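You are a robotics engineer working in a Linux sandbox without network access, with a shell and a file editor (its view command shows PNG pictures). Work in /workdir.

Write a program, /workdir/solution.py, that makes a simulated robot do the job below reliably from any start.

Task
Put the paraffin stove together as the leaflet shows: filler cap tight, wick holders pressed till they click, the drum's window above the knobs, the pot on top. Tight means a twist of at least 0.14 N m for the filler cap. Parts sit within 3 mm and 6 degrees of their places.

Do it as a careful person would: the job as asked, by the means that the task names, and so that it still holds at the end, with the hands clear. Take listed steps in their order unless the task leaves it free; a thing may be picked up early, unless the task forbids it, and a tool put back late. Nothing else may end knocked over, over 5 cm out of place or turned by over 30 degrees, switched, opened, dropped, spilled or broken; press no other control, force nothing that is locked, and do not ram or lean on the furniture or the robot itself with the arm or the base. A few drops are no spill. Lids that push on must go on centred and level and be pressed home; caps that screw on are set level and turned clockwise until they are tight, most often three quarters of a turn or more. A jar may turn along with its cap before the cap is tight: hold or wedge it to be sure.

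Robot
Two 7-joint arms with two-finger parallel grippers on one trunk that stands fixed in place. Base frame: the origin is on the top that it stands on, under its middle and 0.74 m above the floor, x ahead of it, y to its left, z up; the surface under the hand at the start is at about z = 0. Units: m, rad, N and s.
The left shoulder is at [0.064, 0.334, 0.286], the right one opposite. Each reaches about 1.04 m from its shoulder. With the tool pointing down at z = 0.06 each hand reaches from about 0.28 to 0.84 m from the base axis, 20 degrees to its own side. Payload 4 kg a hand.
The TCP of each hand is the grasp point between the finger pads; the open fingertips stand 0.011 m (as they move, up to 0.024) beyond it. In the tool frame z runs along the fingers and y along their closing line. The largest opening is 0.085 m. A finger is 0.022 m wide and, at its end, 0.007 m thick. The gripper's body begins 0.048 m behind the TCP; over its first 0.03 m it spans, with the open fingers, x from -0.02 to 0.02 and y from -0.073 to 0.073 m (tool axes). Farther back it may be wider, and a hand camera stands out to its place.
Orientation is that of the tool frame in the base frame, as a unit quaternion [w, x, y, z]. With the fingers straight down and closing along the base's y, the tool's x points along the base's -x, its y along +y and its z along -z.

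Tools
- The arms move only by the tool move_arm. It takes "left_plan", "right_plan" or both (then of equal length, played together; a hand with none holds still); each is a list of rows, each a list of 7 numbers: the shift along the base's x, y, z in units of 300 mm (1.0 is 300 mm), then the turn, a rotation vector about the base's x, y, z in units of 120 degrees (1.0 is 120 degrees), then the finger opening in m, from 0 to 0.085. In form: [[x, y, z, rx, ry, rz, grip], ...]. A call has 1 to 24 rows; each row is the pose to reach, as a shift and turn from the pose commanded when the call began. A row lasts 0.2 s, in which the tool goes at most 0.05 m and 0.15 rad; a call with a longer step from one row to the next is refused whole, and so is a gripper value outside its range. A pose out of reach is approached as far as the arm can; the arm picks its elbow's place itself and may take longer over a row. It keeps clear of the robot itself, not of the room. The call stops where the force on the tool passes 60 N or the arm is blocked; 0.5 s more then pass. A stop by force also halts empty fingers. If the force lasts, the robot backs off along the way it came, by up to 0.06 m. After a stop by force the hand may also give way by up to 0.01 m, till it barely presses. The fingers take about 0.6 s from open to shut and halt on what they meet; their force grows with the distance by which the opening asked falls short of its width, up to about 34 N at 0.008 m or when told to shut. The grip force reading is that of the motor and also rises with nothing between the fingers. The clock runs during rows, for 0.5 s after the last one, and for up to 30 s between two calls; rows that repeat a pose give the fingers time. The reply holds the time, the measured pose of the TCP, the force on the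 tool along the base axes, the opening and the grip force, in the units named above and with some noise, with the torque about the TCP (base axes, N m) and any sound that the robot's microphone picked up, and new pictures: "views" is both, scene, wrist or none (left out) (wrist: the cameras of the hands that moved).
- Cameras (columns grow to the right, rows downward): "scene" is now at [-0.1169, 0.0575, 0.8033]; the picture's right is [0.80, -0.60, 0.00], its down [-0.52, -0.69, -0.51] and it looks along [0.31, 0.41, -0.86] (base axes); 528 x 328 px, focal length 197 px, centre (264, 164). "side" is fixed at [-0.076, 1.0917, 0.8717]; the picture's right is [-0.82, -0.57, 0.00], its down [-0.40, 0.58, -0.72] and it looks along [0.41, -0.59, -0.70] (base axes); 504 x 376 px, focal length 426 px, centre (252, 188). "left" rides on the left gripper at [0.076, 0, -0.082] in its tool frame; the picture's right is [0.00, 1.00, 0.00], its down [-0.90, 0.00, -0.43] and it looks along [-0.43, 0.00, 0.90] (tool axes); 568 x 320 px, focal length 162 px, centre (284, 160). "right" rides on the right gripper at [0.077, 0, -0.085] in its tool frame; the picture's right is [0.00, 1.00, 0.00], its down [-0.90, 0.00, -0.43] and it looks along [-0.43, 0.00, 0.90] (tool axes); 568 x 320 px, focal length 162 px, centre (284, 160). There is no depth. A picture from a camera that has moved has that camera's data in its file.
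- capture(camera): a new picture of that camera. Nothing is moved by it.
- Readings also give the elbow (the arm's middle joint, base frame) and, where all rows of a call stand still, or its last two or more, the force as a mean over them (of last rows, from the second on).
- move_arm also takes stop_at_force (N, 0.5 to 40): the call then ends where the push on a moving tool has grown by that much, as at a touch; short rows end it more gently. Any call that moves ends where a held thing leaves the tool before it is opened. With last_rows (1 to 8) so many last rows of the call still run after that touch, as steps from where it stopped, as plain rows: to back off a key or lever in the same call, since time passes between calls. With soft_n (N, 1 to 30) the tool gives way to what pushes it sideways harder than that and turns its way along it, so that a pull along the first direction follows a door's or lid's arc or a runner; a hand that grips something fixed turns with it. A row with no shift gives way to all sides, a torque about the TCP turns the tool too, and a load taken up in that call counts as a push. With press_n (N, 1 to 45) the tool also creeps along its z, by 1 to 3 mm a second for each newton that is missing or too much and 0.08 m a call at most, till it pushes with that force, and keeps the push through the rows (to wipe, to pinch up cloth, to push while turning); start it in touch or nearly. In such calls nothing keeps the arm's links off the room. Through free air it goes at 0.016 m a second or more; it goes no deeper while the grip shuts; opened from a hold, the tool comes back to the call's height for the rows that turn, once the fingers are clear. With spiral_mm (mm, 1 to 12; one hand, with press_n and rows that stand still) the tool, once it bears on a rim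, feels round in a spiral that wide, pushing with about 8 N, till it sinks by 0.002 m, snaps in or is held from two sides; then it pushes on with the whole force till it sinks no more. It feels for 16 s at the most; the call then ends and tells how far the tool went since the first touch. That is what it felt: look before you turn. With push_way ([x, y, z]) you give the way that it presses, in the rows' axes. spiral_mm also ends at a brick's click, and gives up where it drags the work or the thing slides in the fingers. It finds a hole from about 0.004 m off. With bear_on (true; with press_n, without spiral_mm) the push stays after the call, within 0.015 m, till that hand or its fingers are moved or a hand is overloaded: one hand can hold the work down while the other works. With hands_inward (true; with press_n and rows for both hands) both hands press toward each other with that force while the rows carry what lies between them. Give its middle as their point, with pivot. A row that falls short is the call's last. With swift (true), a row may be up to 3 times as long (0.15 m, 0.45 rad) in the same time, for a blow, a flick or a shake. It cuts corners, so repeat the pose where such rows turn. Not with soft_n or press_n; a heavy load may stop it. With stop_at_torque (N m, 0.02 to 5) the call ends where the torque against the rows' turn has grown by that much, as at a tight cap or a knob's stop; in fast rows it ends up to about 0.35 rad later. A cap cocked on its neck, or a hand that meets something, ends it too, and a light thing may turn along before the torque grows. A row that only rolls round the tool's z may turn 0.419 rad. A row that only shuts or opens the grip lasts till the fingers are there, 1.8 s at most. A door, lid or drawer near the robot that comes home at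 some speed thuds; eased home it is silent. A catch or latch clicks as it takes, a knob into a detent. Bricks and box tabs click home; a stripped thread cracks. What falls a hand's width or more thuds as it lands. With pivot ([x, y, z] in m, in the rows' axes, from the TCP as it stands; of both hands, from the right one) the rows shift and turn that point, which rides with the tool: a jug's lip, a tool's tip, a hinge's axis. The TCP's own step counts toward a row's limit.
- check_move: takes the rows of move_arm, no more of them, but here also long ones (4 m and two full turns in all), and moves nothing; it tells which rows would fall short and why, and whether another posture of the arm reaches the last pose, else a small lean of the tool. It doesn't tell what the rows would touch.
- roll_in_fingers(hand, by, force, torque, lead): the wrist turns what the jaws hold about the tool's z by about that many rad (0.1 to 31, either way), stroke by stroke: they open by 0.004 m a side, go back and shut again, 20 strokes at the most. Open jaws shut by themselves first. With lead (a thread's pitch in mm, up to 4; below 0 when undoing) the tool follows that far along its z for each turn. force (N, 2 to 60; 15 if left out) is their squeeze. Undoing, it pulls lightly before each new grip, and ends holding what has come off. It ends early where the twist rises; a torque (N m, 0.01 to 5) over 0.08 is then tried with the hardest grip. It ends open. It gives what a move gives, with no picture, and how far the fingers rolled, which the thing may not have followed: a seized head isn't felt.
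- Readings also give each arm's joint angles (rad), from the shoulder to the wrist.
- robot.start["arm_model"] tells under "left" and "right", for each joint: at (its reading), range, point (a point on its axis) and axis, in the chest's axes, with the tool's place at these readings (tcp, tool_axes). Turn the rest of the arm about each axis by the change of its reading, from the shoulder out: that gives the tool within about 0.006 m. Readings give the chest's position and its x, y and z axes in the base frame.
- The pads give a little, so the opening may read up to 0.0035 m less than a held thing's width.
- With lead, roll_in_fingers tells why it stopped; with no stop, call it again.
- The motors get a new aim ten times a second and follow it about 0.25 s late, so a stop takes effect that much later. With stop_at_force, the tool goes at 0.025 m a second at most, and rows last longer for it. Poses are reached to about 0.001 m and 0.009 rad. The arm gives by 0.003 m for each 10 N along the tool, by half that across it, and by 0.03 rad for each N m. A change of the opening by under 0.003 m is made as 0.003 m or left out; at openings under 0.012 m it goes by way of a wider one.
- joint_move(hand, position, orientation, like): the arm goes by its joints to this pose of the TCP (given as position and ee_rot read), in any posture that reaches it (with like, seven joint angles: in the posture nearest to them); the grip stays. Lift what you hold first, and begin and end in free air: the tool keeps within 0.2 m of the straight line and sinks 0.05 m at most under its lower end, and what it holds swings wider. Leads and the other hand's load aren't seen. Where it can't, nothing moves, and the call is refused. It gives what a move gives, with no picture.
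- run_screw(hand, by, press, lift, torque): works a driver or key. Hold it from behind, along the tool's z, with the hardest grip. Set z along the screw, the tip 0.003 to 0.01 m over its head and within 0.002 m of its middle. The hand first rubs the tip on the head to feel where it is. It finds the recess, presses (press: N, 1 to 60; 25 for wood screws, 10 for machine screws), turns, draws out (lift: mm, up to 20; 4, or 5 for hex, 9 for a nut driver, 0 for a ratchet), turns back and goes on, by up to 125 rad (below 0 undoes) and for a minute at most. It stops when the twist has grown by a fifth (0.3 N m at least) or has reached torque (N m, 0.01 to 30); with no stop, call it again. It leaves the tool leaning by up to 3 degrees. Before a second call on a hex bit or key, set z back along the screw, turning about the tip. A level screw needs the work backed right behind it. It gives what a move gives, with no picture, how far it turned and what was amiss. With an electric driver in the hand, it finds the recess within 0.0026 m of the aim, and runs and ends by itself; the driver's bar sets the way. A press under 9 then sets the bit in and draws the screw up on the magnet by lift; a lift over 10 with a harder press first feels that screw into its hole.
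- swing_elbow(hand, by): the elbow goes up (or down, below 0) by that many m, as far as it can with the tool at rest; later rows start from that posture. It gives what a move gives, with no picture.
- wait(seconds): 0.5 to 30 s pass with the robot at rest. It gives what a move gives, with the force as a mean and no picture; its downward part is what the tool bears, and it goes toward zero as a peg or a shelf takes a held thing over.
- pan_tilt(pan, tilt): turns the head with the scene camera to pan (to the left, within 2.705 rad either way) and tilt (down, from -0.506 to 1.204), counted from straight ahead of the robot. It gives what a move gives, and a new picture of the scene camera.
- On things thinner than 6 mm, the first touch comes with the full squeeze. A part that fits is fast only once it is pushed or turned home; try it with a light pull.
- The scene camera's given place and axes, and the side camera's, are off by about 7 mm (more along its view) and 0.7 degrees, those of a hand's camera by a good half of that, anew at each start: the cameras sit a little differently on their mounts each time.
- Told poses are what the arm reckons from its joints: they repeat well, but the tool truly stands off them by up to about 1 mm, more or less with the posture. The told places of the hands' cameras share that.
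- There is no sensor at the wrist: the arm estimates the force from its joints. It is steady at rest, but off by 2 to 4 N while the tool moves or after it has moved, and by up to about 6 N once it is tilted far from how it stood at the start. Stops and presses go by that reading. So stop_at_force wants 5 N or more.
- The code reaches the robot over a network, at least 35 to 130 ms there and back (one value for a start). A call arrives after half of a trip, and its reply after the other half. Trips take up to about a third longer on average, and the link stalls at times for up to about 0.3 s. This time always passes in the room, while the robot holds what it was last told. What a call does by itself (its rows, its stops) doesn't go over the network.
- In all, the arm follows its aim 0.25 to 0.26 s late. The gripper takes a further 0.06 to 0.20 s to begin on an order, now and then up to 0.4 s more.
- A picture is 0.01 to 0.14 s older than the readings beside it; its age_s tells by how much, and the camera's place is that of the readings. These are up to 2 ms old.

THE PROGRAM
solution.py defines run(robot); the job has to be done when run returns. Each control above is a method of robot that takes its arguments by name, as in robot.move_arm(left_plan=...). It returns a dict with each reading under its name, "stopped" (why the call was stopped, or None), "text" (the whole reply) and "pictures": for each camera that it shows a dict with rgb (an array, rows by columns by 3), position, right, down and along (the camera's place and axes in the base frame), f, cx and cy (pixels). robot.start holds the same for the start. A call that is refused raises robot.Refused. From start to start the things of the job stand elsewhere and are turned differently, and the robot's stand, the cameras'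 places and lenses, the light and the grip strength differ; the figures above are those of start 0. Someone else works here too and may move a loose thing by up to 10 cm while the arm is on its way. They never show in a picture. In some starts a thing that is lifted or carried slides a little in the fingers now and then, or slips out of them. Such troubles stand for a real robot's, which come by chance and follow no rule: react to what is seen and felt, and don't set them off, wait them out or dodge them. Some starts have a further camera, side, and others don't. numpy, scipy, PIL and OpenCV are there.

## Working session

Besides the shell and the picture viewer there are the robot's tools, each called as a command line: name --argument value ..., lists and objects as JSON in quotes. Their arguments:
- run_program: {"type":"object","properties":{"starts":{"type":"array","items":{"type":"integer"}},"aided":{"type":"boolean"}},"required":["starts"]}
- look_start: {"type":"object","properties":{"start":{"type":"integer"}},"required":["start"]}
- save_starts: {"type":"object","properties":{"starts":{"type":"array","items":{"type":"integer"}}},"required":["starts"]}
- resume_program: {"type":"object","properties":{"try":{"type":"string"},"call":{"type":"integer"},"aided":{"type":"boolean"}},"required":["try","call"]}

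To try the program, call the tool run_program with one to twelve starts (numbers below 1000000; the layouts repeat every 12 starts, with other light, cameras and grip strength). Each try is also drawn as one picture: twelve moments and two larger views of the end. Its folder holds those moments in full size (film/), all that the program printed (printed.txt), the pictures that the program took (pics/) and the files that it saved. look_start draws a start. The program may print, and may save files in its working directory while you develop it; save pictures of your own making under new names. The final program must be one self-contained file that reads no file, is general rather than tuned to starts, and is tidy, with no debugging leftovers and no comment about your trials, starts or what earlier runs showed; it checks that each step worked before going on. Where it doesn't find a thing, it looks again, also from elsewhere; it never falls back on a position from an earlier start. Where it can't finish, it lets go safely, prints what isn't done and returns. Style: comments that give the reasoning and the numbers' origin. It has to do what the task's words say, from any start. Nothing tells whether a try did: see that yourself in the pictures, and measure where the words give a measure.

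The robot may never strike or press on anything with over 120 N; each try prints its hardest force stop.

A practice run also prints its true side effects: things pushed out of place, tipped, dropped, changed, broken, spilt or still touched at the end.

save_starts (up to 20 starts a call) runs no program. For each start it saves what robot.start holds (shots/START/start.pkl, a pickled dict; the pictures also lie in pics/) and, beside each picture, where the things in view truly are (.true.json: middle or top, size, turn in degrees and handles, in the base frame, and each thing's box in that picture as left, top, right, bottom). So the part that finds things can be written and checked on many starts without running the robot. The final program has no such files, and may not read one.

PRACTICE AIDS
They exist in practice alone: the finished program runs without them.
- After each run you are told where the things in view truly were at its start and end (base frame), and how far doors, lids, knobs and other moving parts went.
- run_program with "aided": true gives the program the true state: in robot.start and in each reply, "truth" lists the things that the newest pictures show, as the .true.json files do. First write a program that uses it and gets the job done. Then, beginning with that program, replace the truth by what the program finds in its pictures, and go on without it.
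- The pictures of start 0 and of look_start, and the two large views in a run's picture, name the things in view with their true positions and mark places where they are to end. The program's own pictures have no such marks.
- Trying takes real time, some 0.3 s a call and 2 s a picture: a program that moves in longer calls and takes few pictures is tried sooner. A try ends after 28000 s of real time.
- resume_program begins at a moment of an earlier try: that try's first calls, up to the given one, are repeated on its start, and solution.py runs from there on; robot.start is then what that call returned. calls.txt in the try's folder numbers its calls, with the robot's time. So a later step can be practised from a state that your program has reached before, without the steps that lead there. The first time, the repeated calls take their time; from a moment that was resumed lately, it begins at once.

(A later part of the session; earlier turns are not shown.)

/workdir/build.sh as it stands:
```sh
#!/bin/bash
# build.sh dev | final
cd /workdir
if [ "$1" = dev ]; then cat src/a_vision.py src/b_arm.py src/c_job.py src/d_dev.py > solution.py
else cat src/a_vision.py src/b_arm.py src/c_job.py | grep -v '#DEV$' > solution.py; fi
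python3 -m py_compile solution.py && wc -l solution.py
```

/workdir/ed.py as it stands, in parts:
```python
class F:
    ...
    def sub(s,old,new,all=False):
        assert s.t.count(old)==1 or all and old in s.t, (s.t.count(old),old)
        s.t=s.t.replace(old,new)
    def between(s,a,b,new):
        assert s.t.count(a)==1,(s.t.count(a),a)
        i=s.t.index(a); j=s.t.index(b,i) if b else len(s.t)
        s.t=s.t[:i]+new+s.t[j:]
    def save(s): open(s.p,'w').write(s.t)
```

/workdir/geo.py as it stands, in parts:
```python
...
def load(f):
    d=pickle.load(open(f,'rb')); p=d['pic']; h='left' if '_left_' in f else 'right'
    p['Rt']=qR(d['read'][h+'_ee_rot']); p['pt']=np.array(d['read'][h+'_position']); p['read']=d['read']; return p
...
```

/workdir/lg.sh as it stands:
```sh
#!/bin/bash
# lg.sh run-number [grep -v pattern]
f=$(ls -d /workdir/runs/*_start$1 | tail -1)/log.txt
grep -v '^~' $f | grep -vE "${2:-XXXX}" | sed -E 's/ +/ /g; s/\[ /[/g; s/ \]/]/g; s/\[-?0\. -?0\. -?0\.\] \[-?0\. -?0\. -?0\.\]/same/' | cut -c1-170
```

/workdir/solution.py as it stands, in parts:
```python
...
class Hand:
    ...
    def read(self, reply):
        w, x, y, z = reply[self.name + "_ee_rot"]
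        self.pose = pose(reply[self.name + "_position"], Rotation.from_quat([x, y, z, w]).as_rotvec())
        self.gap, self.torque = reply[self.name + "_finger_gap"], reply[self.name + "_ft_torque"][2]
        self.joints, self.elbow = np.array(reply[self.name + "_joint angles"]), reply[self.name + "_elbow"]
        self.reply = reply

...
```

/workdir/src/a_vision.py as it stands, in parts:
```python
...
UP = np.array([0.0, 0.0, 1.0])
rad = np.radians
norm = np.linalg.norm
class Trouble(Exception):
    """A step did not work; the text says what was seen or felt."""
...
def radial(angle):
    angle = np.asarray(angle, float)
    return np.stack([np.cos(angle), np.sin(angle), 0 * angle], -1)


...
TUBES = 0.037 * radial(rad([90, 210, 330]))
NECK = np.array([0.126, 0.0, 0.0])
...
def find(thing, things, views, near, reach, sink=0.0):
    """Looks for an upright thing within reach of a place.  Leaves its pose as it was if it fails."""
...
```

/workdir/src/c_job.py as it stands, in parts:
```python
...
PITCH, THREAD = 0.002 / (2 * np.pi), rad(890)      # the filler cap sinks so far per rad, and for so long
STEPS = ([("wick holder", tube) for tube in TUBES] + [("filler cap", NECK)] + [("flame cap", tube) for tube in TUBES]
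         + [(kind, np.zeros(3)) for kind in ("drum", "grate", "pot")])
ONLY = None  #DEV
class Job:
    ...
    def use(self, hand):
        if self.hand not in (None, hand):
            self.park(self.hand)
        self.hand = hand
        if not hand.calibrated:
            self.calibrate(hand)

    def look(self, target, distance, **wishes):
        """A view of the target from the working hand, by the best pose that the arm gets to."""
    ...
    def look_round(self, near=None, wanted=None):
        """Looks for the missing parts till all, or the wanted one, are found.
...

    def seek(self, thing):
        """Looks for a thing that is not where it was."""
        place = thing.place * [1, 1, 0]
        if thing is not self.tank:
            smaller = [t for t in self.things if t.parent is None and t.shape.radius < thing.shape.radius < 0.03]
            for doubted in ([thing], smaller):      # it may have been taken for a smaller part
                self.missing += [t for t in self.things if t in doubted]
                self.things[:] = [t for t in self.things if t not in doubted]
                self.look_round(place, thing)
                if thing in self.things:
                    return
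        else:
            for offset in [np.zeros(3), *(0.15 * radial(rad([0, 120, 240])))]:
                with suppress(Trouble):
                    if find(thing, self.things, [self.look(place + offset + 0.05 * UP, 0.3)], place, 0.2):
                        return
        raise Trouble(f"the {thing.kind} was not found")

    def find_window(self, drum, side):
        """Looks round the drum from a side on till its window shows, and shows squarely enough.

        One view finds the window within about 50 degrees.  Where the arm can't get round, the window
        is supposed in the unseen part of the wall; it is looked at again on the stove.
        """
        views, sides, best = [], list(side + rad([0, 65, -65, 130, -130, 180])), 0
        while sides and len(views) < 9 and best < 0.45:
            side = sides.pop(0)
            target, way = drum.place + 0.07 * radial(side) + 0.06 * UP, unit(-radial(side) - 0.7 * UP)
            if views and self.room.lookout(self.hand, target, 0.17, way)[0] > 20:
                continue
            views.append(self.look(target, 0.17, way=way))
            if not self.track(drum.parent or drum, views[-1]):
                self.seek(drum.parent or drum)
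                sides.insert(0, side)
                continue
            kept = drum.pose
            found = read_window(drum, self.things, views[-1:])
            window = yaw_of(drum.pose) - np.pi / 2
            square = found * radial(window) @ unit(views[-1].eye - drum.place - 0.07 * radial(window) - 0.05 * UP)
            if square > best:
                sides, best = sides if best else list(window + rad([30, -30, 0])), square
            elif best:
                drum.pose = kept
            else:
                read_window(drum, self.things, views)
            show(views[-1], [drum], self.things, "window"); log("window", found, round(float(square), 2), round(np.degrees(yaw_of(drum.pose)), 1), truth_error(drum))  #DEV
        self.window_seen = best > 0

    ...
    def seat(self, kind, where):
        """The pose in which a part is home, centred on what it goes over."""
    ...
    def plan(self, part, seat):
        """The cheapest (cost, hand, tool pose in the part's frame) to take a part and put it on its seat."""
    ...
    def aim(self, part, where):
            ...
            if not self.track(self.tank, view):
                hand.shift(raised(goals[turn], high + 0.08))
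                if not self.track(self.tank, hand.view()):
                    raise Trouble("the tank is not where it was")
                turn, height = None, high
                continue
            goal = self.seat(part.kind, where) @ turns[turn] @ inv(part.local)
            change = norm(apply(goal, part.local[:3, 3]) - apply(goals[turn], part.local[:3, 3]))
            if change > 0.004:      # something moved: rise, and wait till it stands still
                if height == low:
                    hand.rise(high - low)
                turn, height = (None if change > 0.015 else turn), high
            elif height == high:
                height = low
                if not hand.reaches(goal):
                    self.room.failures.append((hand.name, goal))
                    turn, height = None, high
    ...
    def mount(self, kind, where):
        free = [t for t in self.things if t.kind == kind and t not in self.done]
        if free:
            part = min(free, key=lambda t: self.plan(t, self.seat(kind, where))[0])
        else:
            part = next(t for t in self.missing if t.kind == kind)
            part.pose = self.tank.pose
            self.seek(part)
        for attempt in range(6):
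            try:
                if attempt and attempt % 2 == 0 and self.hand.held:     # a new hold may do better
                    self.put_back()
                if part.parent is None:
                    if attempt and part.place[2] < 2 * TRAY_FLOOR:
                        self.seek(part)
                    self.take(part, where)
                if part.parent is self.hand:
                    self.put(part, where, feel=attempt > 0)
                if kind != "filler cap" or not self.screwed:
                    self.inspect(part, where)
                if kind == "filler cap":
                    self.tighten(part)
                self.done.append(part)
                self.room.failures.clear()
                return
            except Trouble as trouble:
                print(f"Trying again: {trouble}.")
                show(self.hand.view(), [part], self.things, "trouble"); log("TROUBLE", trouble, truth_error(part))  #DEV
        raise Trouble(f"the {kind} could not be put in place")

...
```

run_program --starts '[22,23,26,19,40,34,35,38]' --aided true

```text
start 22: the program ran to its end; ended at 583 s after 347 calls; force stops 0; side effects: none; picture: runs/022_start22/film.png
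truly, at the start (base frame, m): stove tank middle [0.241, 0.466, 0.039], turned -94.0 degrees; flame cap middle [0.254, 0.218, 0.034], turned -89.0 degrees; flame cap middle [0.255, 0.149, 0.034], turned -89.0 degrees; flame cap middle [0.256, 0.079, 0.034], turned -89.0 degrees; stove drum middle [0.357, 0.849, 0.061], turned -47.0 degrees; pot grate middle [0.208, 0.762, 0.017], turned -97.0 degrees; stone dizi pot middle [0.356, 0.108, 0.06], turned -89.0 degrees; wick holder middle [0.179, 0.217, 0.024], turned -89.0 degrees; wick holder middle [0.18, 0.148, 0.024], turned -89.0 degrees; wick holder middle [0.181, 0.078, 0.024], turned -89.0 degrees; filler cap middle [0.217, 0.021, 0.017], turned -89.0 degrees; right stove tray middle [0.31, 0.126, 0.007], turned -89.0 degrees; stove leaflet middle [0.632, 0.4, 0.133], turned -92.0 degrees; yellow t-shirt middle [0.151, -0.159, 0.033], its own corners (two of the hem, then the upper outer ends) [[0.087, -0.154, 0.001], [0.125, -0.164, 0.001], [0.176, -0.252, 0.001], [0.101, -0.08, 0.001]], the middle of its top edge [0.248, -0.175, 0.002], 22% lying open
truly, at the end (base frame, m): stove tank middle [0.24, 0.466, 0.039], turned -94.0 degrees; flame cap middle [0.229, 0.468, 0.083], turned -23.0 degrees; flame cap middle [0.235, 0.531, 0.083], turned -2.0 degrees; flame cap middle [0.286, 0.496, 0.083], turned -2.0 degrees; stove drum middle [0.251, 0.499, 0.105], turned -93.0 degrees; pot grate middle [0.251, 0.499, 0.162], turned -154.0 degrees; stone dizi pot middle [0.251, 0.499, 0.227], turned -13.0 degrees; wick holder middle [0.229, 0.467, 0.068], turned -14.0 degrees; wick holder middle [0.234, 0.531, 0.068], turned 27.0 degrees; wick holder middle [0.287, 0.495, 0.068], turned 34.0 degrees; filler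 cap middle [0.242, 0.372, 0.073], turned 167.0 degrees; left stove tray middle [0.304, 0.802, 0.007], turned -97.0 degrees; folded red t-shirt middle [0.101, -0.54, 0.01], turned -91.0 degrees
The stove is together.

start 23: the program ran to its end; ended at 638 s after 347 calls; force stops 0; side effects: none; picture: runs/022_start23/film.png
truly, at the start (base frame, m): stove tank middle [0.261, 0.121, 0.039], turned -82.0 degrees; flame cap middle [0.264, -0.136, 0.034], turned -96.0 degrees; flame cap middle [0.257, -0.205, 0.034], turned -96.0 degrees; flame cap middle [0.25, -0.274, 0.034], turned -96.0 degrees; stove drum middle [0.412, 0.484, 0.061], turned -46.0 degrees; pot grate middle [0.265, 0.395, 0.017], turned -96.0 degrees; stone dizi pot middle [0.352, -0.256, 0.06], turned -96.0 degrees; wick holder middle [0.189, -0.128, 0.024], turned -96.0 degrees; wick holder middle [0.182, -0.198, 0.024], turned -96.0 degrees; wick holder middle [0.175, -0.267, 0.024], turned -96.0 degrees; filler cap middle [0.205, -0.328, 0.017], turned -96.0 degrees; stove leaflet middle [0.614, 0.05, 0.133], turned -90.0 degrees; right stove tray middle [0.309, -0.233, 0.007], turned -96.0 degrees; left stove tray middle [0.359, 0.437, 0.007], turned -96.0 degrees
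truly, at the end (base frame, m): stove tank middle [0.261, 0.121, 0.039], turned -82.0 degrees; flame cap middle [0.25, 0.121, 0.083], turned -77.0 degrees; flame cap middle [0.241, 0.183, 0.083], turned -68.0 degrees; flame cap middle [0.299, 0.16, 0.083], turned -57.0 degrees; stove drum middle [0.264, 0.154, 0.105], turned -82.0 degrees; pot grate middle [0.264, 0.154, 0.162], turned -142.0 degrees; stone dizi pot middle [0.264, 0.155, 0.227], turned -77.0 degrees; wick holder middle [0.241, 0.184, 0.068], turned 3.0 degrees; wick holder middle [0.3, 0.16, 0.068], turned -47.0 degrees; wick holder middle [0.25, 0.12, 0.068], turned -167.0 degrees; filler cap middle [0.281, 0.03, 0.073], turned 103.0 degrees; yellow t-shirt middle [0.151, -0.509, 0.033], its own corners (two of the hem, then the upper outer ends) [[0.087, -0.504, 0.001], [0.125, -0.514, 0.001], [0.176, -0.602, 0.001], [0.101, -0.43, 0.001]], the middle of its top edge [0.248, -0.525, 0.002], 22% lying open; folded red t-shirt middle [0.101, -0.89, 0.01], turned -91.0 degrees
The stove is together.

start 26: the program ran to its end; ended at 653 s after 359 calls; force stops 0; side effects: none; picture: runs/022_start26/film.png
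truly, at the start (base frame, m): stove tank middle [0.266, 0.004, 0.039], turned -106.0 degrees; flame cap middle [0.273, -0.226, 0.034], turned -92.0 degrees; flame cap middle [0.27, -0.295, 0.034], turned -92.0 degrees; flame cap middle [0.268, -0.365, 0.034], turned -92.0 degrees; stove drum middle [0.378, 0.405, 0.061], turned -44.0 degrees; pot grate middle [0.232, 0.313, 0.017], turned -94.0 degrees; stone dizi pot middle [0.369, -0.341, 0.06], turned -92.0 degrees; wick holder middle [0.198, -0.223, 0.024], turned -92.0 degrees; wick holder middle [0.195, -0.293, 0.024], turned -92.0 degrees; wick holder middle [0.193, -0.362, 0.024], turned -92.0 degrees; filler cap middle [0.226, -0.421, 0.017], turned -92.0 degrees; stove leaflet middle [0.629, -0.036, 0.133], turned -90.0 degrees; right stove tray middle [0.325, -0.321, 0.007], turned -92.0 degrees; yellow t-shirt middle [0.151, -0.609, 0.033], its own corners (two of the hem, then the upper outer ends) [[0.087, -0.604, 0.001], [0.125, -0.614, 0.001], [0.176, -0.702, 0.001], [0.101, -0.53, 0.001]], the middle of its top edge [0.248, -0.625, 0.002], 22% lying open
truly, at the end (base frame, m): stove tank middle [0.266, 0.003, 0.039], turned -106.0 degrees; flame cap middle [0.274, 0.068, 0.083], turned -79.0 degrees; flame cap middle [0.318, 0.022, 0.083], turned -76.0 degrees; flame cap middle [0.256, 0.008, 0.083], turned -139.0 degrees; stove drum middle [0.282, 0.033, 0.105], turned -107.0 degrees; pot grate middle [0.283, 0.033, 0.162], turned -107.0 degrees; stone dizi pot middle [0.283, 0.033, 0.227], turned -29.0 degrees; wick holder middle [0.318, 0.023, 0.068], turned -127.0 degrees; wick holder middle [0.274, 0.069, 0.068], turned -110.0 degrees; wick holder middle [0.256, 0.007, 0.068], turned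 91.0 degrees; filler cap middle [0.247, -0.088, 0.073], turned 101.0 degrees; yellow t-shirt middle [0.151, -0.609, 0.033], its own corners (two of the hem, then the upper outer ends) [[0.087, -0.604, 0.001], [0.125, -0.614, 0.001], [0.176, -0.702, 0.001], [0.101, -0.53, 0.001]], the middle of its top edge [0.248, -0.625, 0.002], 22% lying open
The stove is together.

start 19: the program ran to its end; ended at 676 s after 383 calls; force stops 0; side effects: none; picture: runs/022_start19/film.png
truly, at the start (base frame, m): stove tank middle [0.242, 0.008, 0.039], turned -63.0 degrees; flame cap middle [0.269, -0.23, 0.034], turned -94.0 degrees; flame cap middle [0.264, -0.3, 0.034], turned -94.0 degrees; flame cap middle [0.259, -0.369, 0.034], turned -94.0 degrees; stove drum middle [0.351, 0.409, 0.061], turned -36.0 degrees; pot grate middle [0.221, 0.295, 0.017], turned -86.0 degrees; stone dizi pot middle [0.361, -0.349, 0.06], turned -94.0 degrees; wick holder middle [0.194, -0.225, 0.024], turned -94.0 degrees; wick holder middle [0.189, -0.294, 0.024], turned -94.0 degrees; wick holder middle [0.184, -0.364, 0.024], turned -94.0 degrees; filler cap middle [0.215, -0.424, 0.017], turned -94.0 degrees; stove leaflet middle [0.624, -0.072, 0.133], turned -90.0 degrees; right stove tray middle [0.317, -0.327, 0.007], turned -94.0 degrees
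truly, at the end (base frame, m): stove tank middle [0.243, 0.008, 0.039], turned -63.0 degrees; flame cap middle [0.202, 0.061, 0.083], turned -86.0 degrees; flame cap middle [0.267, 0.057, 0.083], turned -77.0 degrees; flame cap middle [0.232, 0.004, 0.083], turned -86.0 degrees; stove drum middle [0.234, 0.041, 0.105], turned -63.0 degrees; pot grate middle [0.235, 0.042, 0.162], turned -122.0 degrees; stone dizi pot middle [0.234, 0.041, 0.227], turned -26.0 degrees; wick holder middle [0.267, 0.058, 0.068], turned 102.0 degrees; wick holder middle [0.203, 0.061, 0.068], turned -99.0 degrees; wick holder middle [0.232, 0.004, 0.068], turned 144.0 degrees; filler cap middle [0.292, -0.071, 0.073], turned 113.0 degrees; yellow t-shirt middle [0.151, -0.609, 0.033], its own corners (two of the hem, then the upper outer ends) [[0.087, -0.604, 0.001], [0.125, -0.614, 0.001], [0.176, -0.702, 0.001], [0.101, -0.53, 0.001]], the middle of its top edge [0.248, -0.625, 0.002], 22% lying open
The stove is together.

start 40: the program ran to its end; ended at 632 s after 360 calls; force stops 0; side effects: none; picture: runs/022_start40/film.png
truly, at the start (base frame, m): stove tank middle [0.51, 0.004, 0.039], turned 169.0 degrees; flame cap middle [0.294, 0.035, 0.034], turned -179.0 degrees; flame cap middle [0.224, 0.033, 0.034], turned -179.0 degrees; flame cap middle [0.155, 0.032, 0.034], turned -179.0 degrees; stove drum middle [0.883, -0.121, 0.061], turned -143.0 degrees; pot grate middle [0.814, 0.037, 0.017], turned 167.0 degrees; stone dizi pot middle [0.185, -0.067, 0.06], turned -179.0 degrees; wick holder middle [0.293, 0.11, 0.024], turned -179.0 degrees; wick holder middle [0.223, 0.108, 0.024], turned -179.0 degrees; wick holder middle [0.153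, 0.107, 0.024], turned -179.0 degrees; filler cap middle [0.096, 0.071, 0.017], turned -179.0 degrees; stove leaflet middle [0.41, -0.328, 0.133], turned -180.0 degrees; right stove tray middle [0.202, -0.022, 0.007], turned -179.0 degrees
truly, at the end (base frame, m): stove tank middle [0.51, 0.004, 0.039], turned 169.0 degrees; flame cap middle [0.535, -0.046, 0.083], turned 153.0 degrees; flame cap middle [0.577, 0.003, 0.083], turned 155.0 degrees; flame cap middle [0.514, 0.015, 0.083], turned 141.0 degrees; stove drum middle [0.541, -0.008, 0.105], turned 171.0 degrees; pot grate middle [0.541, -0.008, 0.162], turned 170.0 degrees; stone dizi pot middle [0.54, -0.007, 0.227], turned 161.0 degrees; wick holder middle [0.534, -0.046, 0.068], turned 152.0 degrees; wick holder middle [0.513, 0.014, 0.068], turned 175.0 degrees; wick holder middle [0.576, 0.003, 0.068], turned 136.0 degrees; filler cap middle [0.417, 0.014, 0.073], turned -20.0 degrees
The stove is together.

start 34: the program ran to its end; ended at 652 s after 355 calls; force stops 0; side effects: none; picture: runs/022_start34/film.png
truly, at the start (base frame, m): stove tank middle [0.241, 0.466, 0.039], turned -94.0 degrees; flame cap middle [0.254, 0.218, 0.034], turned -89.0 degrees; flame cap middle [0.255, 0.149, 0.034], turned -89.0 degrees; flame cap middle [0.256, 0.079, 0.034], turned -89.0 degrees; stove drum middle [0.357, 0.849, 0.061], turned -47.0 degrees; pot grate middle [0.208, 0.762, 0.017], turned -97.0 degrees; stone dizi pot middle [0.356, 0.108, 0.06], turned -89.0 degrees; wick holder middle [0.179, 0.217, 0.024], turned -89.0 degrees; wick holder middle [0.18, 0.148, 0.024], turned -89.0 degrees; wick holder middle [0.181, 0.078, 0.024], turned -89.0 degrees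; filler cap middle [0.217, 0.021, 0.017], turned -89.0 degrees; stove leaflet middle [0.632, 0.4, 0.133], turned -92.0 degrees; right stove tray middle [0.31, 0.126, 0.007], turned -89.0 degrees; yellow t-shirt middle [0.151, -0.159, 0.033], its own corners (two of the hem, then the upper outer ends) [[0.087, -0.154, 0.001], [0.125, -0.164, 0.001], [0.176, -0.252, 0.001], [0.101, -0.08, 0.001]], the middle of its top edge [0.248, -0.175, 0.002], 22% lying open
truly, at the end (base frame, m): stove tank middle [0.241, 0.465, 0.039], turned -94.0 degrees; flame cap middle [0.23, 0.468, 0.083], turned -25.0 degrees; flame cap middle [0.235, 0.531, 0.083], turned 8.0 degrees; flame cap middle [0.288, 0.495, 0.083], turned 1.0 degrees; stove drum middle [0.251, 0.498, 0.105], turned -94.0 degrees; pot grate middle [0.251, 0.499, 0.162], turned -154.0 degrees; stone dizi pot middle [0.251, 0.499, 0.227], turned -13.0 degrees; wick holder middle [0.23, 0.467, 0.068], turned -13.0 degrees; wick holder middle [0.234, 0.531, 0.068], turned 28.0 degrees; wick holder middle [0.288, 0.495, 0.068], turned 31.0 degrees; filler cap middle [0.242, 0.372, 0.073], turned 168.0 degrees; left stove tray middle [0.304, 0.802, 0.007], turned -97.0 degrees; folded red t-shirt middle [0.101, -0.54, 0.01], turned -91.0 degrees
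The stove is together.

start 35: the program ran to its end; ended at 645 s after 358 calls; force stops 0; side effects: none; picture: runs/022_start35/film.png
truly, at the start (base frame, m): stove tank middle [0.261, 0.121, 0.039], turned -82.0 degrees; flame cap middle [0.264, -0.135, 0.034], turned -96.0 degrees; flame cap middle [0.257, -0.205, 0.034], turned -96.0 degrees; flame cap middle [0.25, -0.274, 0.034], turned -96.0 degrees; stove drum middle [0.412, 0.484, 0.061], turned -46.0 degrees; pot grate middle [0.264, 0.395, 0.017], turned -96.0 degrees; stone dizi pot middle [0.352, -0.256, 0.06], turned -96.0 degrees; wick holder middle [0.189, -0.128, 0.024], turned -96.0 degrees; wick holder middle [0.182, -0.198, 0.024], turned -96.0 degrees; wick holder middle [0.176, -0.267, 0.024], turned -96.0 degrees; filler cap middle [0.205, -0.328, 0.017], turned -96.0 degrees; stove leaflet middle [0.614, 0.05, 0.133], turned -90.0 degrees; right stove tray middle [0.309, -0.233, 0.007], turned -96.0 degrees
truly, at the end (base frame, m): stove tank middle [0.261, 0.121, 0.039], turned -82.0 degrees; flame cap middle [0.3, 0.16, 0.083], turned -68.0 degrees; flame cap middle [0.241, 0.184, 0.083], turned -67.0 degrees; flame cap middle [0.249, 0.12, 0.083], turned -77.0 degrees; stove drum middle [0.264, 0.154, 0.105], turned -82.0 degrees; pot grate middle [0.264, 0.155, 0.162], turned -142.0 degrees; stone dizi pot middle [0.264, 0.155, 0.227], turned -77.0 degrees; wick holder middle [0.241, 0.184, 0.068], turned 3.0 degrees; wick holder middle [0.3, 0.16, 0.068], turned -47.0 degrees; wick holder middle [0.25, 0.12, 0.068], turned 179.0 degrees; filler cap middle [0.281, 0.03, 0.073], turned 104.0 degrees; yellow t-shirt middle [0.152, -0.509, 0.033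], its own corners (two of the hem, then the upper outer ends) [[0.087, -0.504, 0.001], [0.125, -0.513, 0.001], [0.176, -0.602, 0.001], [0.102, -0.43, 0.001]], the middle of its top edge [0.248, -0.525, 0.002], 22% lying open; folded red t-shirt middle [0.101, -0.89, 0.01], turned -91.0 degrees
The stove is together.

start 38: the program ran to its end; ended at 624 s after 333 calls; force stops 0; side effects: none; picture: runs/022_start38/film.png
truly, at the start (base frame, m): stove tank middle [0.266, 0.004, 0.039], turned -106.0 degrees; flame cap middle [0.273, -0.226, 0.034], turned -92.0 degrees; flame cap middle [0.27, -0.295, 0.034], turned -92.0 degrees; flame cap middle [0.268, -0.365, 0.034], turned -92.0 degrees; stove drum middle [0.378, 0.405, 0.061], turned -44.0 degrees; pot grate middle [0.232, 0.313, 0.017], turned -94.0 degrees; stone dizi pot middle [0.369, -0.341, 0.06], turned -92.0 degrees; wick holder middle [0.198, -0.223, 0.024], turned -92.0 degrees; wick holder middle [0.196, -0.293, 0.024], turned -92.0 degrees; wick holder middle [0.193, -0.362, 0.024], turned -92.0 degrees; filler cap middle [0.226, -0.421, 0.017], turned -92.0 degrees; stove leaflet middle [0.629, -0.036, 0.133], turned -90.0 degrees; right stove tray middle [0.325, -0.32, 0.007], turned -92.0 degrees; yellow t-shirt middle [0.152, -0.609, 0.033], its own corners (two of the hem, then the upper outer ends) [[0.087, -0.604, 0.001], [0.125, -0.613, 0.001], [0.176, -0.702, 0.001], [0.102, -0.53, 0.001]], the middle of its top edge [0.248, -0.625, 0.002], 22% lying open
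truly, at the end (base frame, m): stove tank middle [0.266, 0.003, 0.039], turned -106.0 degrees; flame cap middle [0.274, 0.069, 0.083], turned -70.0 degrees; flame cap middle [0.317, 0.023, 0.083], turned -70.0 degrees; flame cap middle [0.256, 0.007, 0.083], turned -139.0 degrees; stove drum middle [0.283, 0.032, 0.105], turned -108.0 degrees; pot grate middle [0.283, 0.032, 0.162], turned -106.0 degrees; stone dizi pot middle [0.282, 0.032, 0.227], turned -33.0 degrees; wick holder middle [0.318, 0.023, 0.068], turned -127.0 degrees; wick holder middle [0.274, 0.069, 0.068], turned -112.0 degrees; wick holder middle [0.256, 0.007, 0.068], turned 90.0 degrees; filler cap middle [0.247, -0.088, 0.073], turned 100.0 degrees; yellow t-shirt middle [0.152, -0.609, 0.033], its own corners (two of the hem, then the upper outer ends) [[0.087, -0.604, 0.001], [0.125, -0.613, 0.001], [0.176, -0.702, 0.001], [0.102, -0.53, 0.001]], the middle of its top edge [0.248, -0.625, 0.002], 22% lying open
The stove is together.
```

```bash
cd /workdir; for s in 22 23 26 19 40 34 35 38; do echo "--- $s"; ./lg.sh $s "found|track|mount|trays|END|turn |window" | head -14; done
```

```text
--- 22
 77.9 c33 other flame cap [-0.4 2.5] T[-0.2 1.9 -0.9]
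 118.2 c56 other flame cap [0.4 -1.6] T[0.3 0.3 -0.9]
 151.3 c78 plan wick holder left 6.8 lean 20
 162.6 c85 other flame cap [0.4 1.1] T[0.1 0.7 -0.9]
 217.6 c121 hold [0.85, 0.72] same T[-1.5 -1.7 0.1] L[2.8 -0.4 19.6]
 222.2 c125 plan filler cap left 6.1 lean 20
 383.0 c215 other pot [-1.3 0.8] T[-1.2 1.3 0.]
--- 23
 226.9 c107 route left 10.2 (0.24, 0.05, 0.012, 4.5, 42)
 245.7 c117 route left 4.8 (0.175, 0, 0.012, 0.0, 21)
 563.3 c300 route left 7.3 (0, 0, 0.007, 0.0, 24)
 570.2 c304 plan grate left 8.2 lean 10
 570.2 c304 route left 6.5 (0.15, 0, 0.009, 0.0, 35)
 595.7 c317 hold [0.44, 0.65, 0.64] [1.6 0.2 -0.] [-0. 4.4 -0.2] T[0.5 0.1 0.5] yaw 0.0 tilt 5 L[0.3 0.5 16.]
--- 26
 181.8 c86 other filler cap [0.2 -1.2] T[-0.5 -2.1 -0.5]
 188.7 c90 route left 4.8 (0.175, 0, 0.012, 0.0, 20)
 415.1 c215 route left 4.2 (0.15, 0, 0.013, 0.0, 14)
 510.4 c279 look [0.31 0.39 0.066] 0.17 7.4
 565.5 c308 plan grate right 6.2 lean 0
 582.4 c313 route right 16.0 (0.24, 0.05, 0.012, 10.2, 43)
--- 19
 141.5 c65 other flame cap [-1.2 -0.6] T[-0.9 -0.7 -0.9]
 186.7 c92 route left 4.3 (0.175, 0, 0.014, 0.0, 20)
 243.5 c128 move l [0.232 0.002 0.077] err [0.4 -0.3 -3.1] F [1.6, -2.0, 0.6] gap 0.0467 q [1.2 0.6 0.1 1.9 0. 0.8 0.4] dq 0.09 
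 344.0 c187 other flame cap [2.6 -0.6] T[1.6 -1.3 -0.9]
 528.8 c302 look [0.283 0.391 0.066] 0.17 7.4
 581.3 c330 route left 106.3 (0.28, 0, -0.034, 0.3, 25)
 591.2 c335 plan grate right 6.2 lean 0
 604.8 c339 route right 8.1 (0.24, 0.05, 0.01, 1.1, 42)
--- 40
 97.7 c42 other wick holder [-0.9 -1.5] T[-0.7 -0.7 0.]
 137.7 c66 other wick holder [0.4 -1.5] T[0.5 -0.1 0.]
 227.4 c120 hold [0.27, 0.64, 0.86] [-0.8 0.4 2.9] [-1.1 -2.7 0.2] T[-1.5 0.3 -1.6] tilt 4 L[0.9 -0.3 20.8]
 236.3 c128 down filler cap left -1.7 off [-1.6 1.2]
 511.6 c281 plan drum right 7.1 lean 30
 531.7 c294 hold [0.44, 0.9] [0.1 3.2 0.1] [-1. -0.5 -0.6] T[-0.2 -1.5 0.] yaw -0.6 tilt 1 L[-20. 68.2 44.]
 543.1 c301 move r [0.548 0.058 0.212] err [-0.8 -0.4 -6.1] F [-0.6, -0.6, -1.2] gap 0.0201 q [1.2 0.7 0.5 1.4 0.2 0.8 -1.1] dq 0.46 
 552.5 c306 look [0.586 0.046 0.11] 0.17 7.3
 559.2 c311 plan grate right 11.8 lean 30
 559.2 c311 route right 6.0 (0.15, 0.05, 0.035, 5.5, 19)
 575.0 c320 move r [0.809 0.032 0.096] err [-0.7 -0.6 -3.3] F [-0.2, 1.9, -3.9] gap 0.0539 q [0.3 1.2 -0.3 0.7 0.1 0.8 0.5] dq 0.35 
 575.0 c320 route right 5.1 (0.15, 0.05, 0.028, 2.7, 14)
 579.0 c322 hold [0.37, 0.27, 0.34, 0.6] [-4.6 0.3 10.1] [-0.5 -13. -0.1] T[1. -0.6 -0.] yaw 0.4 tilt 12 L[-2.3 -0.9 25.9]
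--- 34
 165.2 c71 other wick holder [-1. 2.] T[-1.6 0. 0.]
 184.4 c82 hold [0.23, 0.12, 0.69] [2.6 0.7 7.] [0.3 0.2 -0.1] T[0.6 -0.3 -0.1] L[4. 0.4 22.2]
 202.1 c95 plan wick holder left 7.1 lean 20
 210.7 c99 other flame cap [0.5 1.6] T[-0.1 0.5 -0.9]
 253.9 c125 other pot [-1.5 3.1] T[-1.4 3.1 0.]
 278.8 c142 plan filler cap left 6.1 lean 20
 439.6 c226 other pot [-0.1 -2.9] T[-1.6 0.2 0.]
 566.3 c301 hold [0.56, 0.89] [-0.6 1.4 0.] [-0.4 -0.1 -0.] T[-1.1 -1.6 0.9] yaw 0.5 tilt 1 L[0.5 -68.1 50.6]
--- 35
 114.7 c49 other flame cap [-0.7 1.1] T[-0.8 0.2 -0.9]
 229.6 c112 route left 4.7 (0.175, 0, 0.012, 0.0, 40)
 242.7 c119 other flame cap [-0.9 0.3] T[-0.5 -0.6 -0.9]
 248.9 c123 route left 4.8 (0.175, 0, 0.012, 0.0, 22)
 577.5 c315 plan grate left 8.2 lean 10
 603.0 c328 hold [0.43, 0.58, 0.74] [0.4 1.1 1.7] [0.1 1.7 -0.3] T[-0.5 -1.3 -0.4] yaw 0.7 tilt 2 L[0.1 -0.4 16.8]
--- 38
 96.7 c46 hold [0.73, 0.61, 0.29] same T[-1.7 1. -0.6] tilt 1 L[2.4 0.4 13.8]
 146.7 c67 route left 4.5 (0.15, 0, 0.012, 0.1, 17)
 241.9 c125 hold [0.5, 0.75, 0.69] [2.1 0. 0.7] [-2.8 3.2 -1.] T[0.8 -1.4 1.3] tilt 1 L[-1.6 0.4 21.2]
 245.9 c129 hold [0.68, 0.6, 0.57] same T[0.2 -1.7 1.6] tilt 3 L[-1.9 -0. 21.5]
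 257.9 c138 other flame cap [-2.7 -0.1] T[-2.4 -0.1 -0.9]
 261.0 c140 other flame cap [-1.5 -0.1] T[-1.9 0.6 -0.9]
 320.4 c163 move l [0.249 -0.083 0.095] err [1.4 3.4 -0.7] F [-1.2, 2.0, 1.5] gap 0.048 q [1.3 0.6 0.2 1.8 -0.2 0.8 -0.9] dq 0.19 
 394.0 c199 other pot [1. -1.7] T[0.7 -1.2 0.]
 482.0 c256 look [0.309 0.39 0.066] 0.17 7.1
 515.2 c272 hold [0.62, 0.93] [1.7 -0.4 -0.] [-0.4 -0.2 0.] T[1.9 -1.2 0.6] yaw 0.8 L[-0.1 -67.7 50.8]
 527.3 c280 route left 63.0 (0.36, 0, 0.001, 0.1, 34)
 535.0 c284 plan grate right 6.2 lean 0
 552.2 c289 route right 14.3 (0.24, 0.05, 0.014, 9.4, 43)
```

```bash
cd /workdir; ls; ls runs | tail -30
```

```text
__pycache__
build.sh
dv.py
ed.py
g_tank.py
geo.py
lg.sh
lib0.py
mont.py
pics
runs
shots
solution.py
src
start0
t1.py
t2.py
t_a.py
t_cal.py
t_e.py
t_find.py
t_fk.py
t_fk2.py
t_flame.py
t_hand.py
t_hold.py
t_hold2.py
t_hold3.py
t_ik.py
t_plan.py
t_shape.py
t_shape2.py
t_stat.py
t_tq.py
t_win.py
t_win2.py
v
019_start11
019_start12
019_start2
019_start4
019_start7
019_start8
020_start11
020_start12
020_start13
020_start14
020_start15
020_start16
020_start4
020_start7
021_start13
021_start14
021_start17
021_start18
021_start20
021_start21
021_start28
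021_start7
022_start19
022_start22
022_start23
022_start26
022_start34
022_start35
022_start38
022_start40
```

```bash
cd /workdir && ls v | head -80; ls runs/022_start22 runs/022_start22/pics | head -30; ls start0/pics
```

```text
a.png
b.png
c1.png
c2.png
mount0.pkl
scenes.png
w.png
w2.png
wr.png
z.png
runs/022_start22:
calls.txt
film
film.png
log.txt
map.png
o
pics
printed.txt
replies.txt
solution.py

runs/022_start22/pics:
000_left.json
000_left.png
000_right.json
000_right.png
000_scene.json
000_scene.png
000_side.json
000_side.png
009_scene.json
009_scene.png
010_scene.json
010_scene.png
012_left.json
012_left.png
015_left.json
015_left.png
017_left.json
000_left.json
000_left.png
000_right.json
000_right.png
000_scene.json
000_scene.png
000_side.json
000_side.png
```

```bash
cd /workdir && cat > t_leaf.py <<'E'
import json, glob, numpy as np, cv2, sys
from PIL import Image
best=[]
for run,leaf in (("runs/022_start22",[0.632,0.4,0.133]),("runs/022_start23",[0.614,0.05,0.133]),("runs/022_start26",[0.629,-0.036,0.133]),("runs/022_start40",[0.41,-0.328,0.133])):
    for j in glob.glob(run+"/pics/*.json"):
        d=json.load(open(j))
        if "position" not in d: continue
        p=np.array(leaf)-d["position"]; z=p@d["along"]
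        if z<0.05: continue
        u=p@d["right"]/z*d["f"]+d["cx"]; v=p@d["down"]/z*d["f"]+d["cy"]
        if 50<u<2*d["cx"]-50 and 50<v<2*d["cy"]-50:
            best.append((d["f"]/z*abs(p[0] if leaf[1]>-0.3 else p[1])/np.linalg.norm(p),j,u,v))
best.sort(reverse=True)
for b in best[:8]: print(b)
E
python3 t_leaf.py
```

```text
(np.float64(600.9297028362303), 'runs/022_start26/pics/102_left.json', np.float64(51.071074978248504), np.float64(200.223001505588))
(np.float64(466.4006160431543), 'runs/022_start40/pics/022_right.json', np.float64(157.59847120658839), np.float64(269.301101704433))
(np.float64(457.42047251958417), 'runs/022_start26/pics/400_right.json', np.float64(505.8902870015023), np.float64(71.10186289140829))
(np.float64(449.39474192876446), 'runs/022_start40/pics/018_right.json', np.float64(390.7500713104864), np.float64(269.6214429743819))
(np.float64(437.906413968995), 'runs/022_start40/pics/354_right.json', np.float64(134.9700512185047), np.float64(228.63850494174227))
(np.float64(437.78361967115234), 'runs/022_start40/pics/353_right.json', np.float64(134.95327377275467), np.float64(228.5423341775229))
(np.float64(428.98312237644336), 'runs/022_start40/pics/349_right.json', np.float64(138.90096484750129), np.float64(185.53905113177015))
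(np.float64(346.2732006101651), 'runs/022_start23/pics/000_left.json', np.float64(240.59501956219924), np.float64(220.86081536584197))
```

```bash
cd /workdir && cat > t_leaf2.py <<'E'
import json, numpy as np, cv2
outs=[]
for j,leaf,ax in (("runs/022_start40/pics/022_right",[0.41,-0.328,0.133],[-1,0,0]),("runs/022_start26/pics/400_right",[0.629,-0.036,0.133],[0,-1,0]),("runs/022_start40/pics/349_right",[0.41,-0.328,0.133],[-1,0,0])):
    d=json.load(open(j+".json")); im=cv2.imread(j+".png")
    s,t=np.meshgrid(np.linspace(-0.17,0.17,560),np.linspace(0.16,-0.14,520))
    ax=np.array(ax,float); n=np.cross(ax,[0,0,1.])
    P=np.array(leaf)+s[...,None]*ax+t[...,None]*(np.array([0,0,0.97])-0.25*n)-d["position"]
    z=P@d["along"]; u=P@d["right"]/z*d["f"]+d["cx"]-.5; v=P@d["down"]/z*d["f"]+d["cy"]-.5
    outs.append(cv2.remap(im,u.astype(np.float32),v.astype(np.float32),cv2.INTER_CUBIC))
cv2.imwrite("v/leaf.png",np.hstack(outs))
E
python3 t_leaf2.py
```

```text
(no output)
```

View /workdir/v/leaf.png

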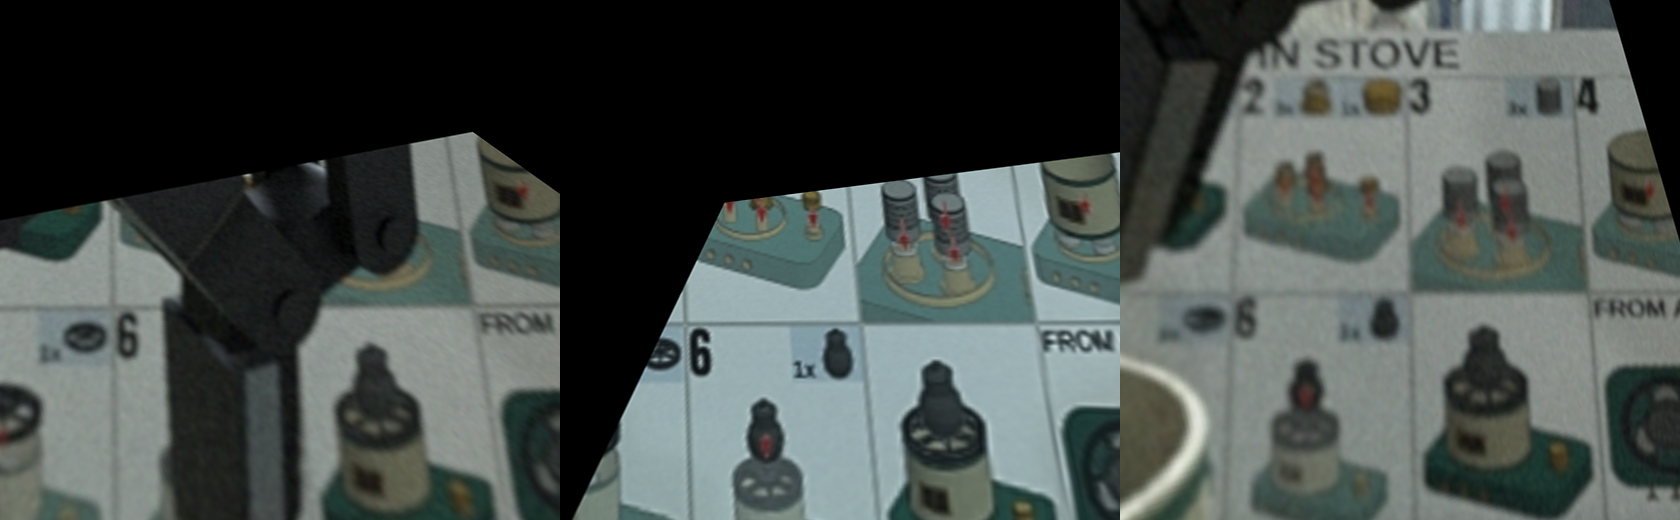

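```bash
cd /workdir && cat > t_e.py <<'E'
from ed import F
f=F('c_job.py')
f.sub('''STEPS = ([("wick holder", tube) for tube in TUBES] + [("filler cap", NECK)] + [("flame cap", tube) for tube in TUBES]
         + [(kind, np.zeros(3)) for kind in ("drum", "grate", "pot")])''',
'''# The leaflet has the filler cap and the wick holders in one step; the task names the cap first.
STEPS = ([("filler cap", NECK)] + [(kind, tube) for kind in ("wick holder", "flame cap") for tube in TUBES]
         + [(kind, np.zeros(3)) for kind in ("drum", "grate", "pot")])''')
f.between('''    def seek(self, thing):''','''    def find_window(''','''    def seek(self, thing):
        """Looks for a thing that is not where it was, at last also with the other hand."""
        place = thing.place * [1, 1, 0]
        smaller = [t for t in self.things if t.parent is None and t.shape.radius < thing.shape.radius < 0.03]
        other = next(hand for hand in self.hands if hand is not self.hand)
        # A small part may have been taken for a still smaller one, so these are doubted too.
        for hand, doubted in ((self.hand, [thing]), (self.hand, smaller), (other, [])):
            self.use(hand)
            if thing is self.tank:
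                for offset in [np.zeros(3), *(0.15 * radial(rad([0, 120, 240])))]:
                    with suppress(Trouble):
                        if find(thing, self.things, [self.look(place + offset + 0.05 * UP, 0.3)], place, 0.2):
                            return
            else:
                self.missing += [t for t in self.things if t in doubted]
                self.things[:] = [t for t in self.things if t not in doubted]
                self.look_round(place, thing)
                if thing in self.things:
                    return
        raise Trouble(f"the {thing.kind} was not found")

''')
f.sub('''        free = [t for t in self.things if t.kind == kind and t not in self.done]
        if free:
            part = min(free, key=lambda t: self.plan(t, self.seat(kind, where))[0])
        else:
            part = next(t for t in self.missing if t.kind == kind)
            part.pose = self.tank.pose
            self.seek(part)
''','''        """Takes the handiest part of a kind, seats it and checks it; after a trouble it goes on from what is left."""
        while self.missing:     # only with all parts found is it sure that none is taken for another
            self.missing[0].pose = self.tank.pose
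            self.seek(self.missing[0])
        free = [t for t in self.things if t.kind == kind and t not in self.done]
        part = min(free, key=lambda t: self.plan(t, self.seat(kind, where))[0])
''')
f.sub("# something moved: rise, and wait till it stands still","# the tank or the part has moved: rise and aim anew")
f.save()
E
python3 t_e.py && cat ed.py && grep -n "def seek" -A24 src/c_job.py && grep -n "def find_window" src/c_job.py; cat t_plan.py
```

```text
class F:
    def __init__(s,p): s.p='/workdir/src/'+p; s.t=open(s.p).read()
    def sub(s,old,new,all=False):
        assert s.t.count(old)==1 or all and old in s.t, (s.t.count(old),old)
        s.t=s.t.replace(old,new)
    def between(s,a,b,new):
        assert s.t.count(a)==1,(s.t.count(a),a)
        i=s.t.index(a); j=s.t.index(b,i) if b else len(s.t)
        s.t=s.t[:i]+new+s.t[j:]
    def save(s): open(s.p,'w').write(s.t)
197:    def seek(self, thing):
198-        """Looks for a thing that is not where it was, at last also with the other hand."""
199-        place = thing.place * [1, 1, 0]
200-        smaller = [t for t in self.things if t.parent is None and t.shape.radius < thing.shape.radius < 0.03]
201-        other = next(hand for hand in self.hands if hand is not self.hand)
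202-        # A small part may have been taken for a still smaller one, so these are doubted too.
203-        for hand, doubted in ((self.hand, [thing]), (self.hand, smaller), (other, [])):
204-            self.use(hand)
205-            if thing is self.tank:
206-                for offset in [np.zeros(3), *(0.15 * radial(rad([0, 120, 240])))]:
207-                    with suppress(Trouble):
208-                        if find(thing, self.things, [self.look(place + offset + 0.05 * UP, 0.3)], place, 0.2):
209-                            return
210-            else:
211-                self.missing += [t for t in self.things if t in doubted]
212-                self.things[:] = [t for t in self.things if t not in doubted]
213-                self.look_round(place, thing)
214-                if thing in self.things:
215-                    return
216-        raise Trouble(f"the {thing.kind} was not found")
217-
218-    def find_window(self, drum, side):
219-        """Looks round the drum from a side on till its window shows, and shows squarely enough.
220-
221-        One view finds the window within about 50 degrees.  Where the arm can't get round, the window
218:    def find_window(self, drum, side):
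import pickle,json,glob,time,os,sys
os.makedirs('/tmp/w',exist_ok=True)
exec(open('/workdir/solution.py').read())
from lib0 import Kin
class R_: 
    Refused=KeyError
os.chdir('/tmp/w');os.system('rm -f log.txt')
for s in range(12):
    r=R_();r.start=pickle.load(open(f'/workdir/shots/{s}/start.pkl','rb'));j=Job(r)
    V=[View(p,next((h for h in j.hands if h.name==n),None)) for n,p in r.start['pictures'].items() if n!='side']
    T={}
    for f in glob.glob(f'/workdir/shots/{s}/pics/*.true.json'):
        d=json.load(open(f))
        for t in (d if isinstance(d,list) else d['things']): T[(t['name'],tuple(t['centre']))]=t
    for t in T.values():
        for kind in SHAPES:
            if t['name'].endswith(kind):
                P=upright((*t['centre'][:2],t['foot_top_z'][0]),rad(t['yaw']))
                if kind=='tank': P=P@pose((-.034,.0066,0))
                j.things.append(Thing(kind,P))
                if kind=='tank': j.tank=j.things[-1]
    j.room.carve(V);t0=time.time()
    rt=[]
    for h in j.hands:
        g=h.parking
        try: rt.append(len(j.room.route(h,g,OPEN)))
        except Trouble as e: rt.append('X')
        h.pose=g;h.joints=np.zeros(7)
    j.room.heights[:]=0;j.room.heights[0,0]=.1;j.room.carve([])
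    j.hand=j.hands[0];o=[]
    for kind,where in STEPS:
        c=[(j.plan(t,j.seat(kind,where)),t) for t in j.things if t.kind==kind and t not in j.done];(cost,h,g),t=min(c,key=lambda x:x[0][0])
        o.append('%s%.0f/%.0f'%(h.name[0],cost,np.degrees(np.arccos(-g[2,2]))));j.hand=h
        t.pose=j.seat(kind,where);t.attach(j.tank);j.done.append(t)
        if kind=='filler cap': c,h,g,sw=j.plan_stroke(t);o.append('[%s%.0f %.0f %.0f]'%(h.name[0],c,np.degrees(np.arccos(-g[2,2])),np.degrees(sw)))
    print(s,np.round(colour_peaks('teal',.05,.18,V,2)[:,:2],2).tolist(),rt,' '.join(o),'%.0fs'%(time.time()-t0))
```

```bash
cd /workdir && ./build.sh final && python3 -m pyflakes solution.py 2>&1 | head; awk 'length>120 {print FILENAME":"NR": "length": "$0}' solution.py; grep -n -i "dev\|log(\|show(" solution.py | head; python3 - <<'E'
import ast,re
src=open('/workdir/solution.py').read(); t=ast.parse(src)
for n in ast.walk(t):
    if isinstance(n,(ast.FunctionDef,ast.ClassDef)):
        if len(re.findall(r'\b'+n.name+r'\b',src))<2: print("unused def",n.name)
    if isinstance(n,ast.FunctionDef):
        st={x.id for x in ast.walk(n) if isinstance(x,ast.Name) and isinstance(x.ctx,ast.Store)}|{a.arg for a in n.args.args}
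        ld={x.id for x in ast.walk(n) if isinstance(x,ast.Name) and isinstance(x.ctx,ast.Load)}
        for u in st-ld-{'_','self'}: print("unused local",n.name,u)
for n in t.body:
    if isinstance(n,ast.Assign):
        for x in ast.walk(n.targets[0]):
            if isinstance(x,ast.Name) and len(re.findall(r'\b'+x.id+r'\b',src))<2: print("unused const",x.id)
at={x.attr for x in ast.walk(t) if isinstance(x,ast.Attribute) and isinstance(x.ctx,ast.Store)}-{x.attr for x in ast.walk(t) if isinstance(x,ast.Attribute) and isinstance(x.ctx,ast.Load)}
print("unused attrs",at)
E
```

```text
1621 solution.py
python3.13: No module named pyflakes
solution.py:717: 125:     return Rotation.from_euler(axes, np.reshape(angles, (len(axes), -1)).T).as_matrix().reshape(np.shape(angles[0]) + (3, 3))
solution.py:795: 128:         joints = [azimuth, stoop, 0 * stoop, (dip - stoop) % (2 * np.pi), -roll, np.arccos(np.clip(R[..., 2, 2], -1, 1)), twist]
solution.py:808: 125:         """Rows from pose a to b at an even rate in all joints, which keeps within their limits; the middle may be raised."""
solution.py:1133: 122:             return np.hstack([(v.project(apply(tank.pose, marks)) - pixels).ravel() for v, pixels in seen] + [30 * x[:6]])
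solution.py:1198: 123:                     self.use(min(self.hands, key=lambda h: self.room.lookout(h, place, 0.3)[0] + norm(h.shoulder - place)))
solution.py:1401: 122:             if support([part], self.things, [view]) < (0.3 if part.shape.radius < 0.0205 else 0.45):    # brass shows less
solution.py:1535: 122:         stopped = hand.move([axis @ upright(-PITCH * a * UP, -a) @ grasp for a in sweep * eased(sweep / 0.12)], **options)
unused attrs set()
```

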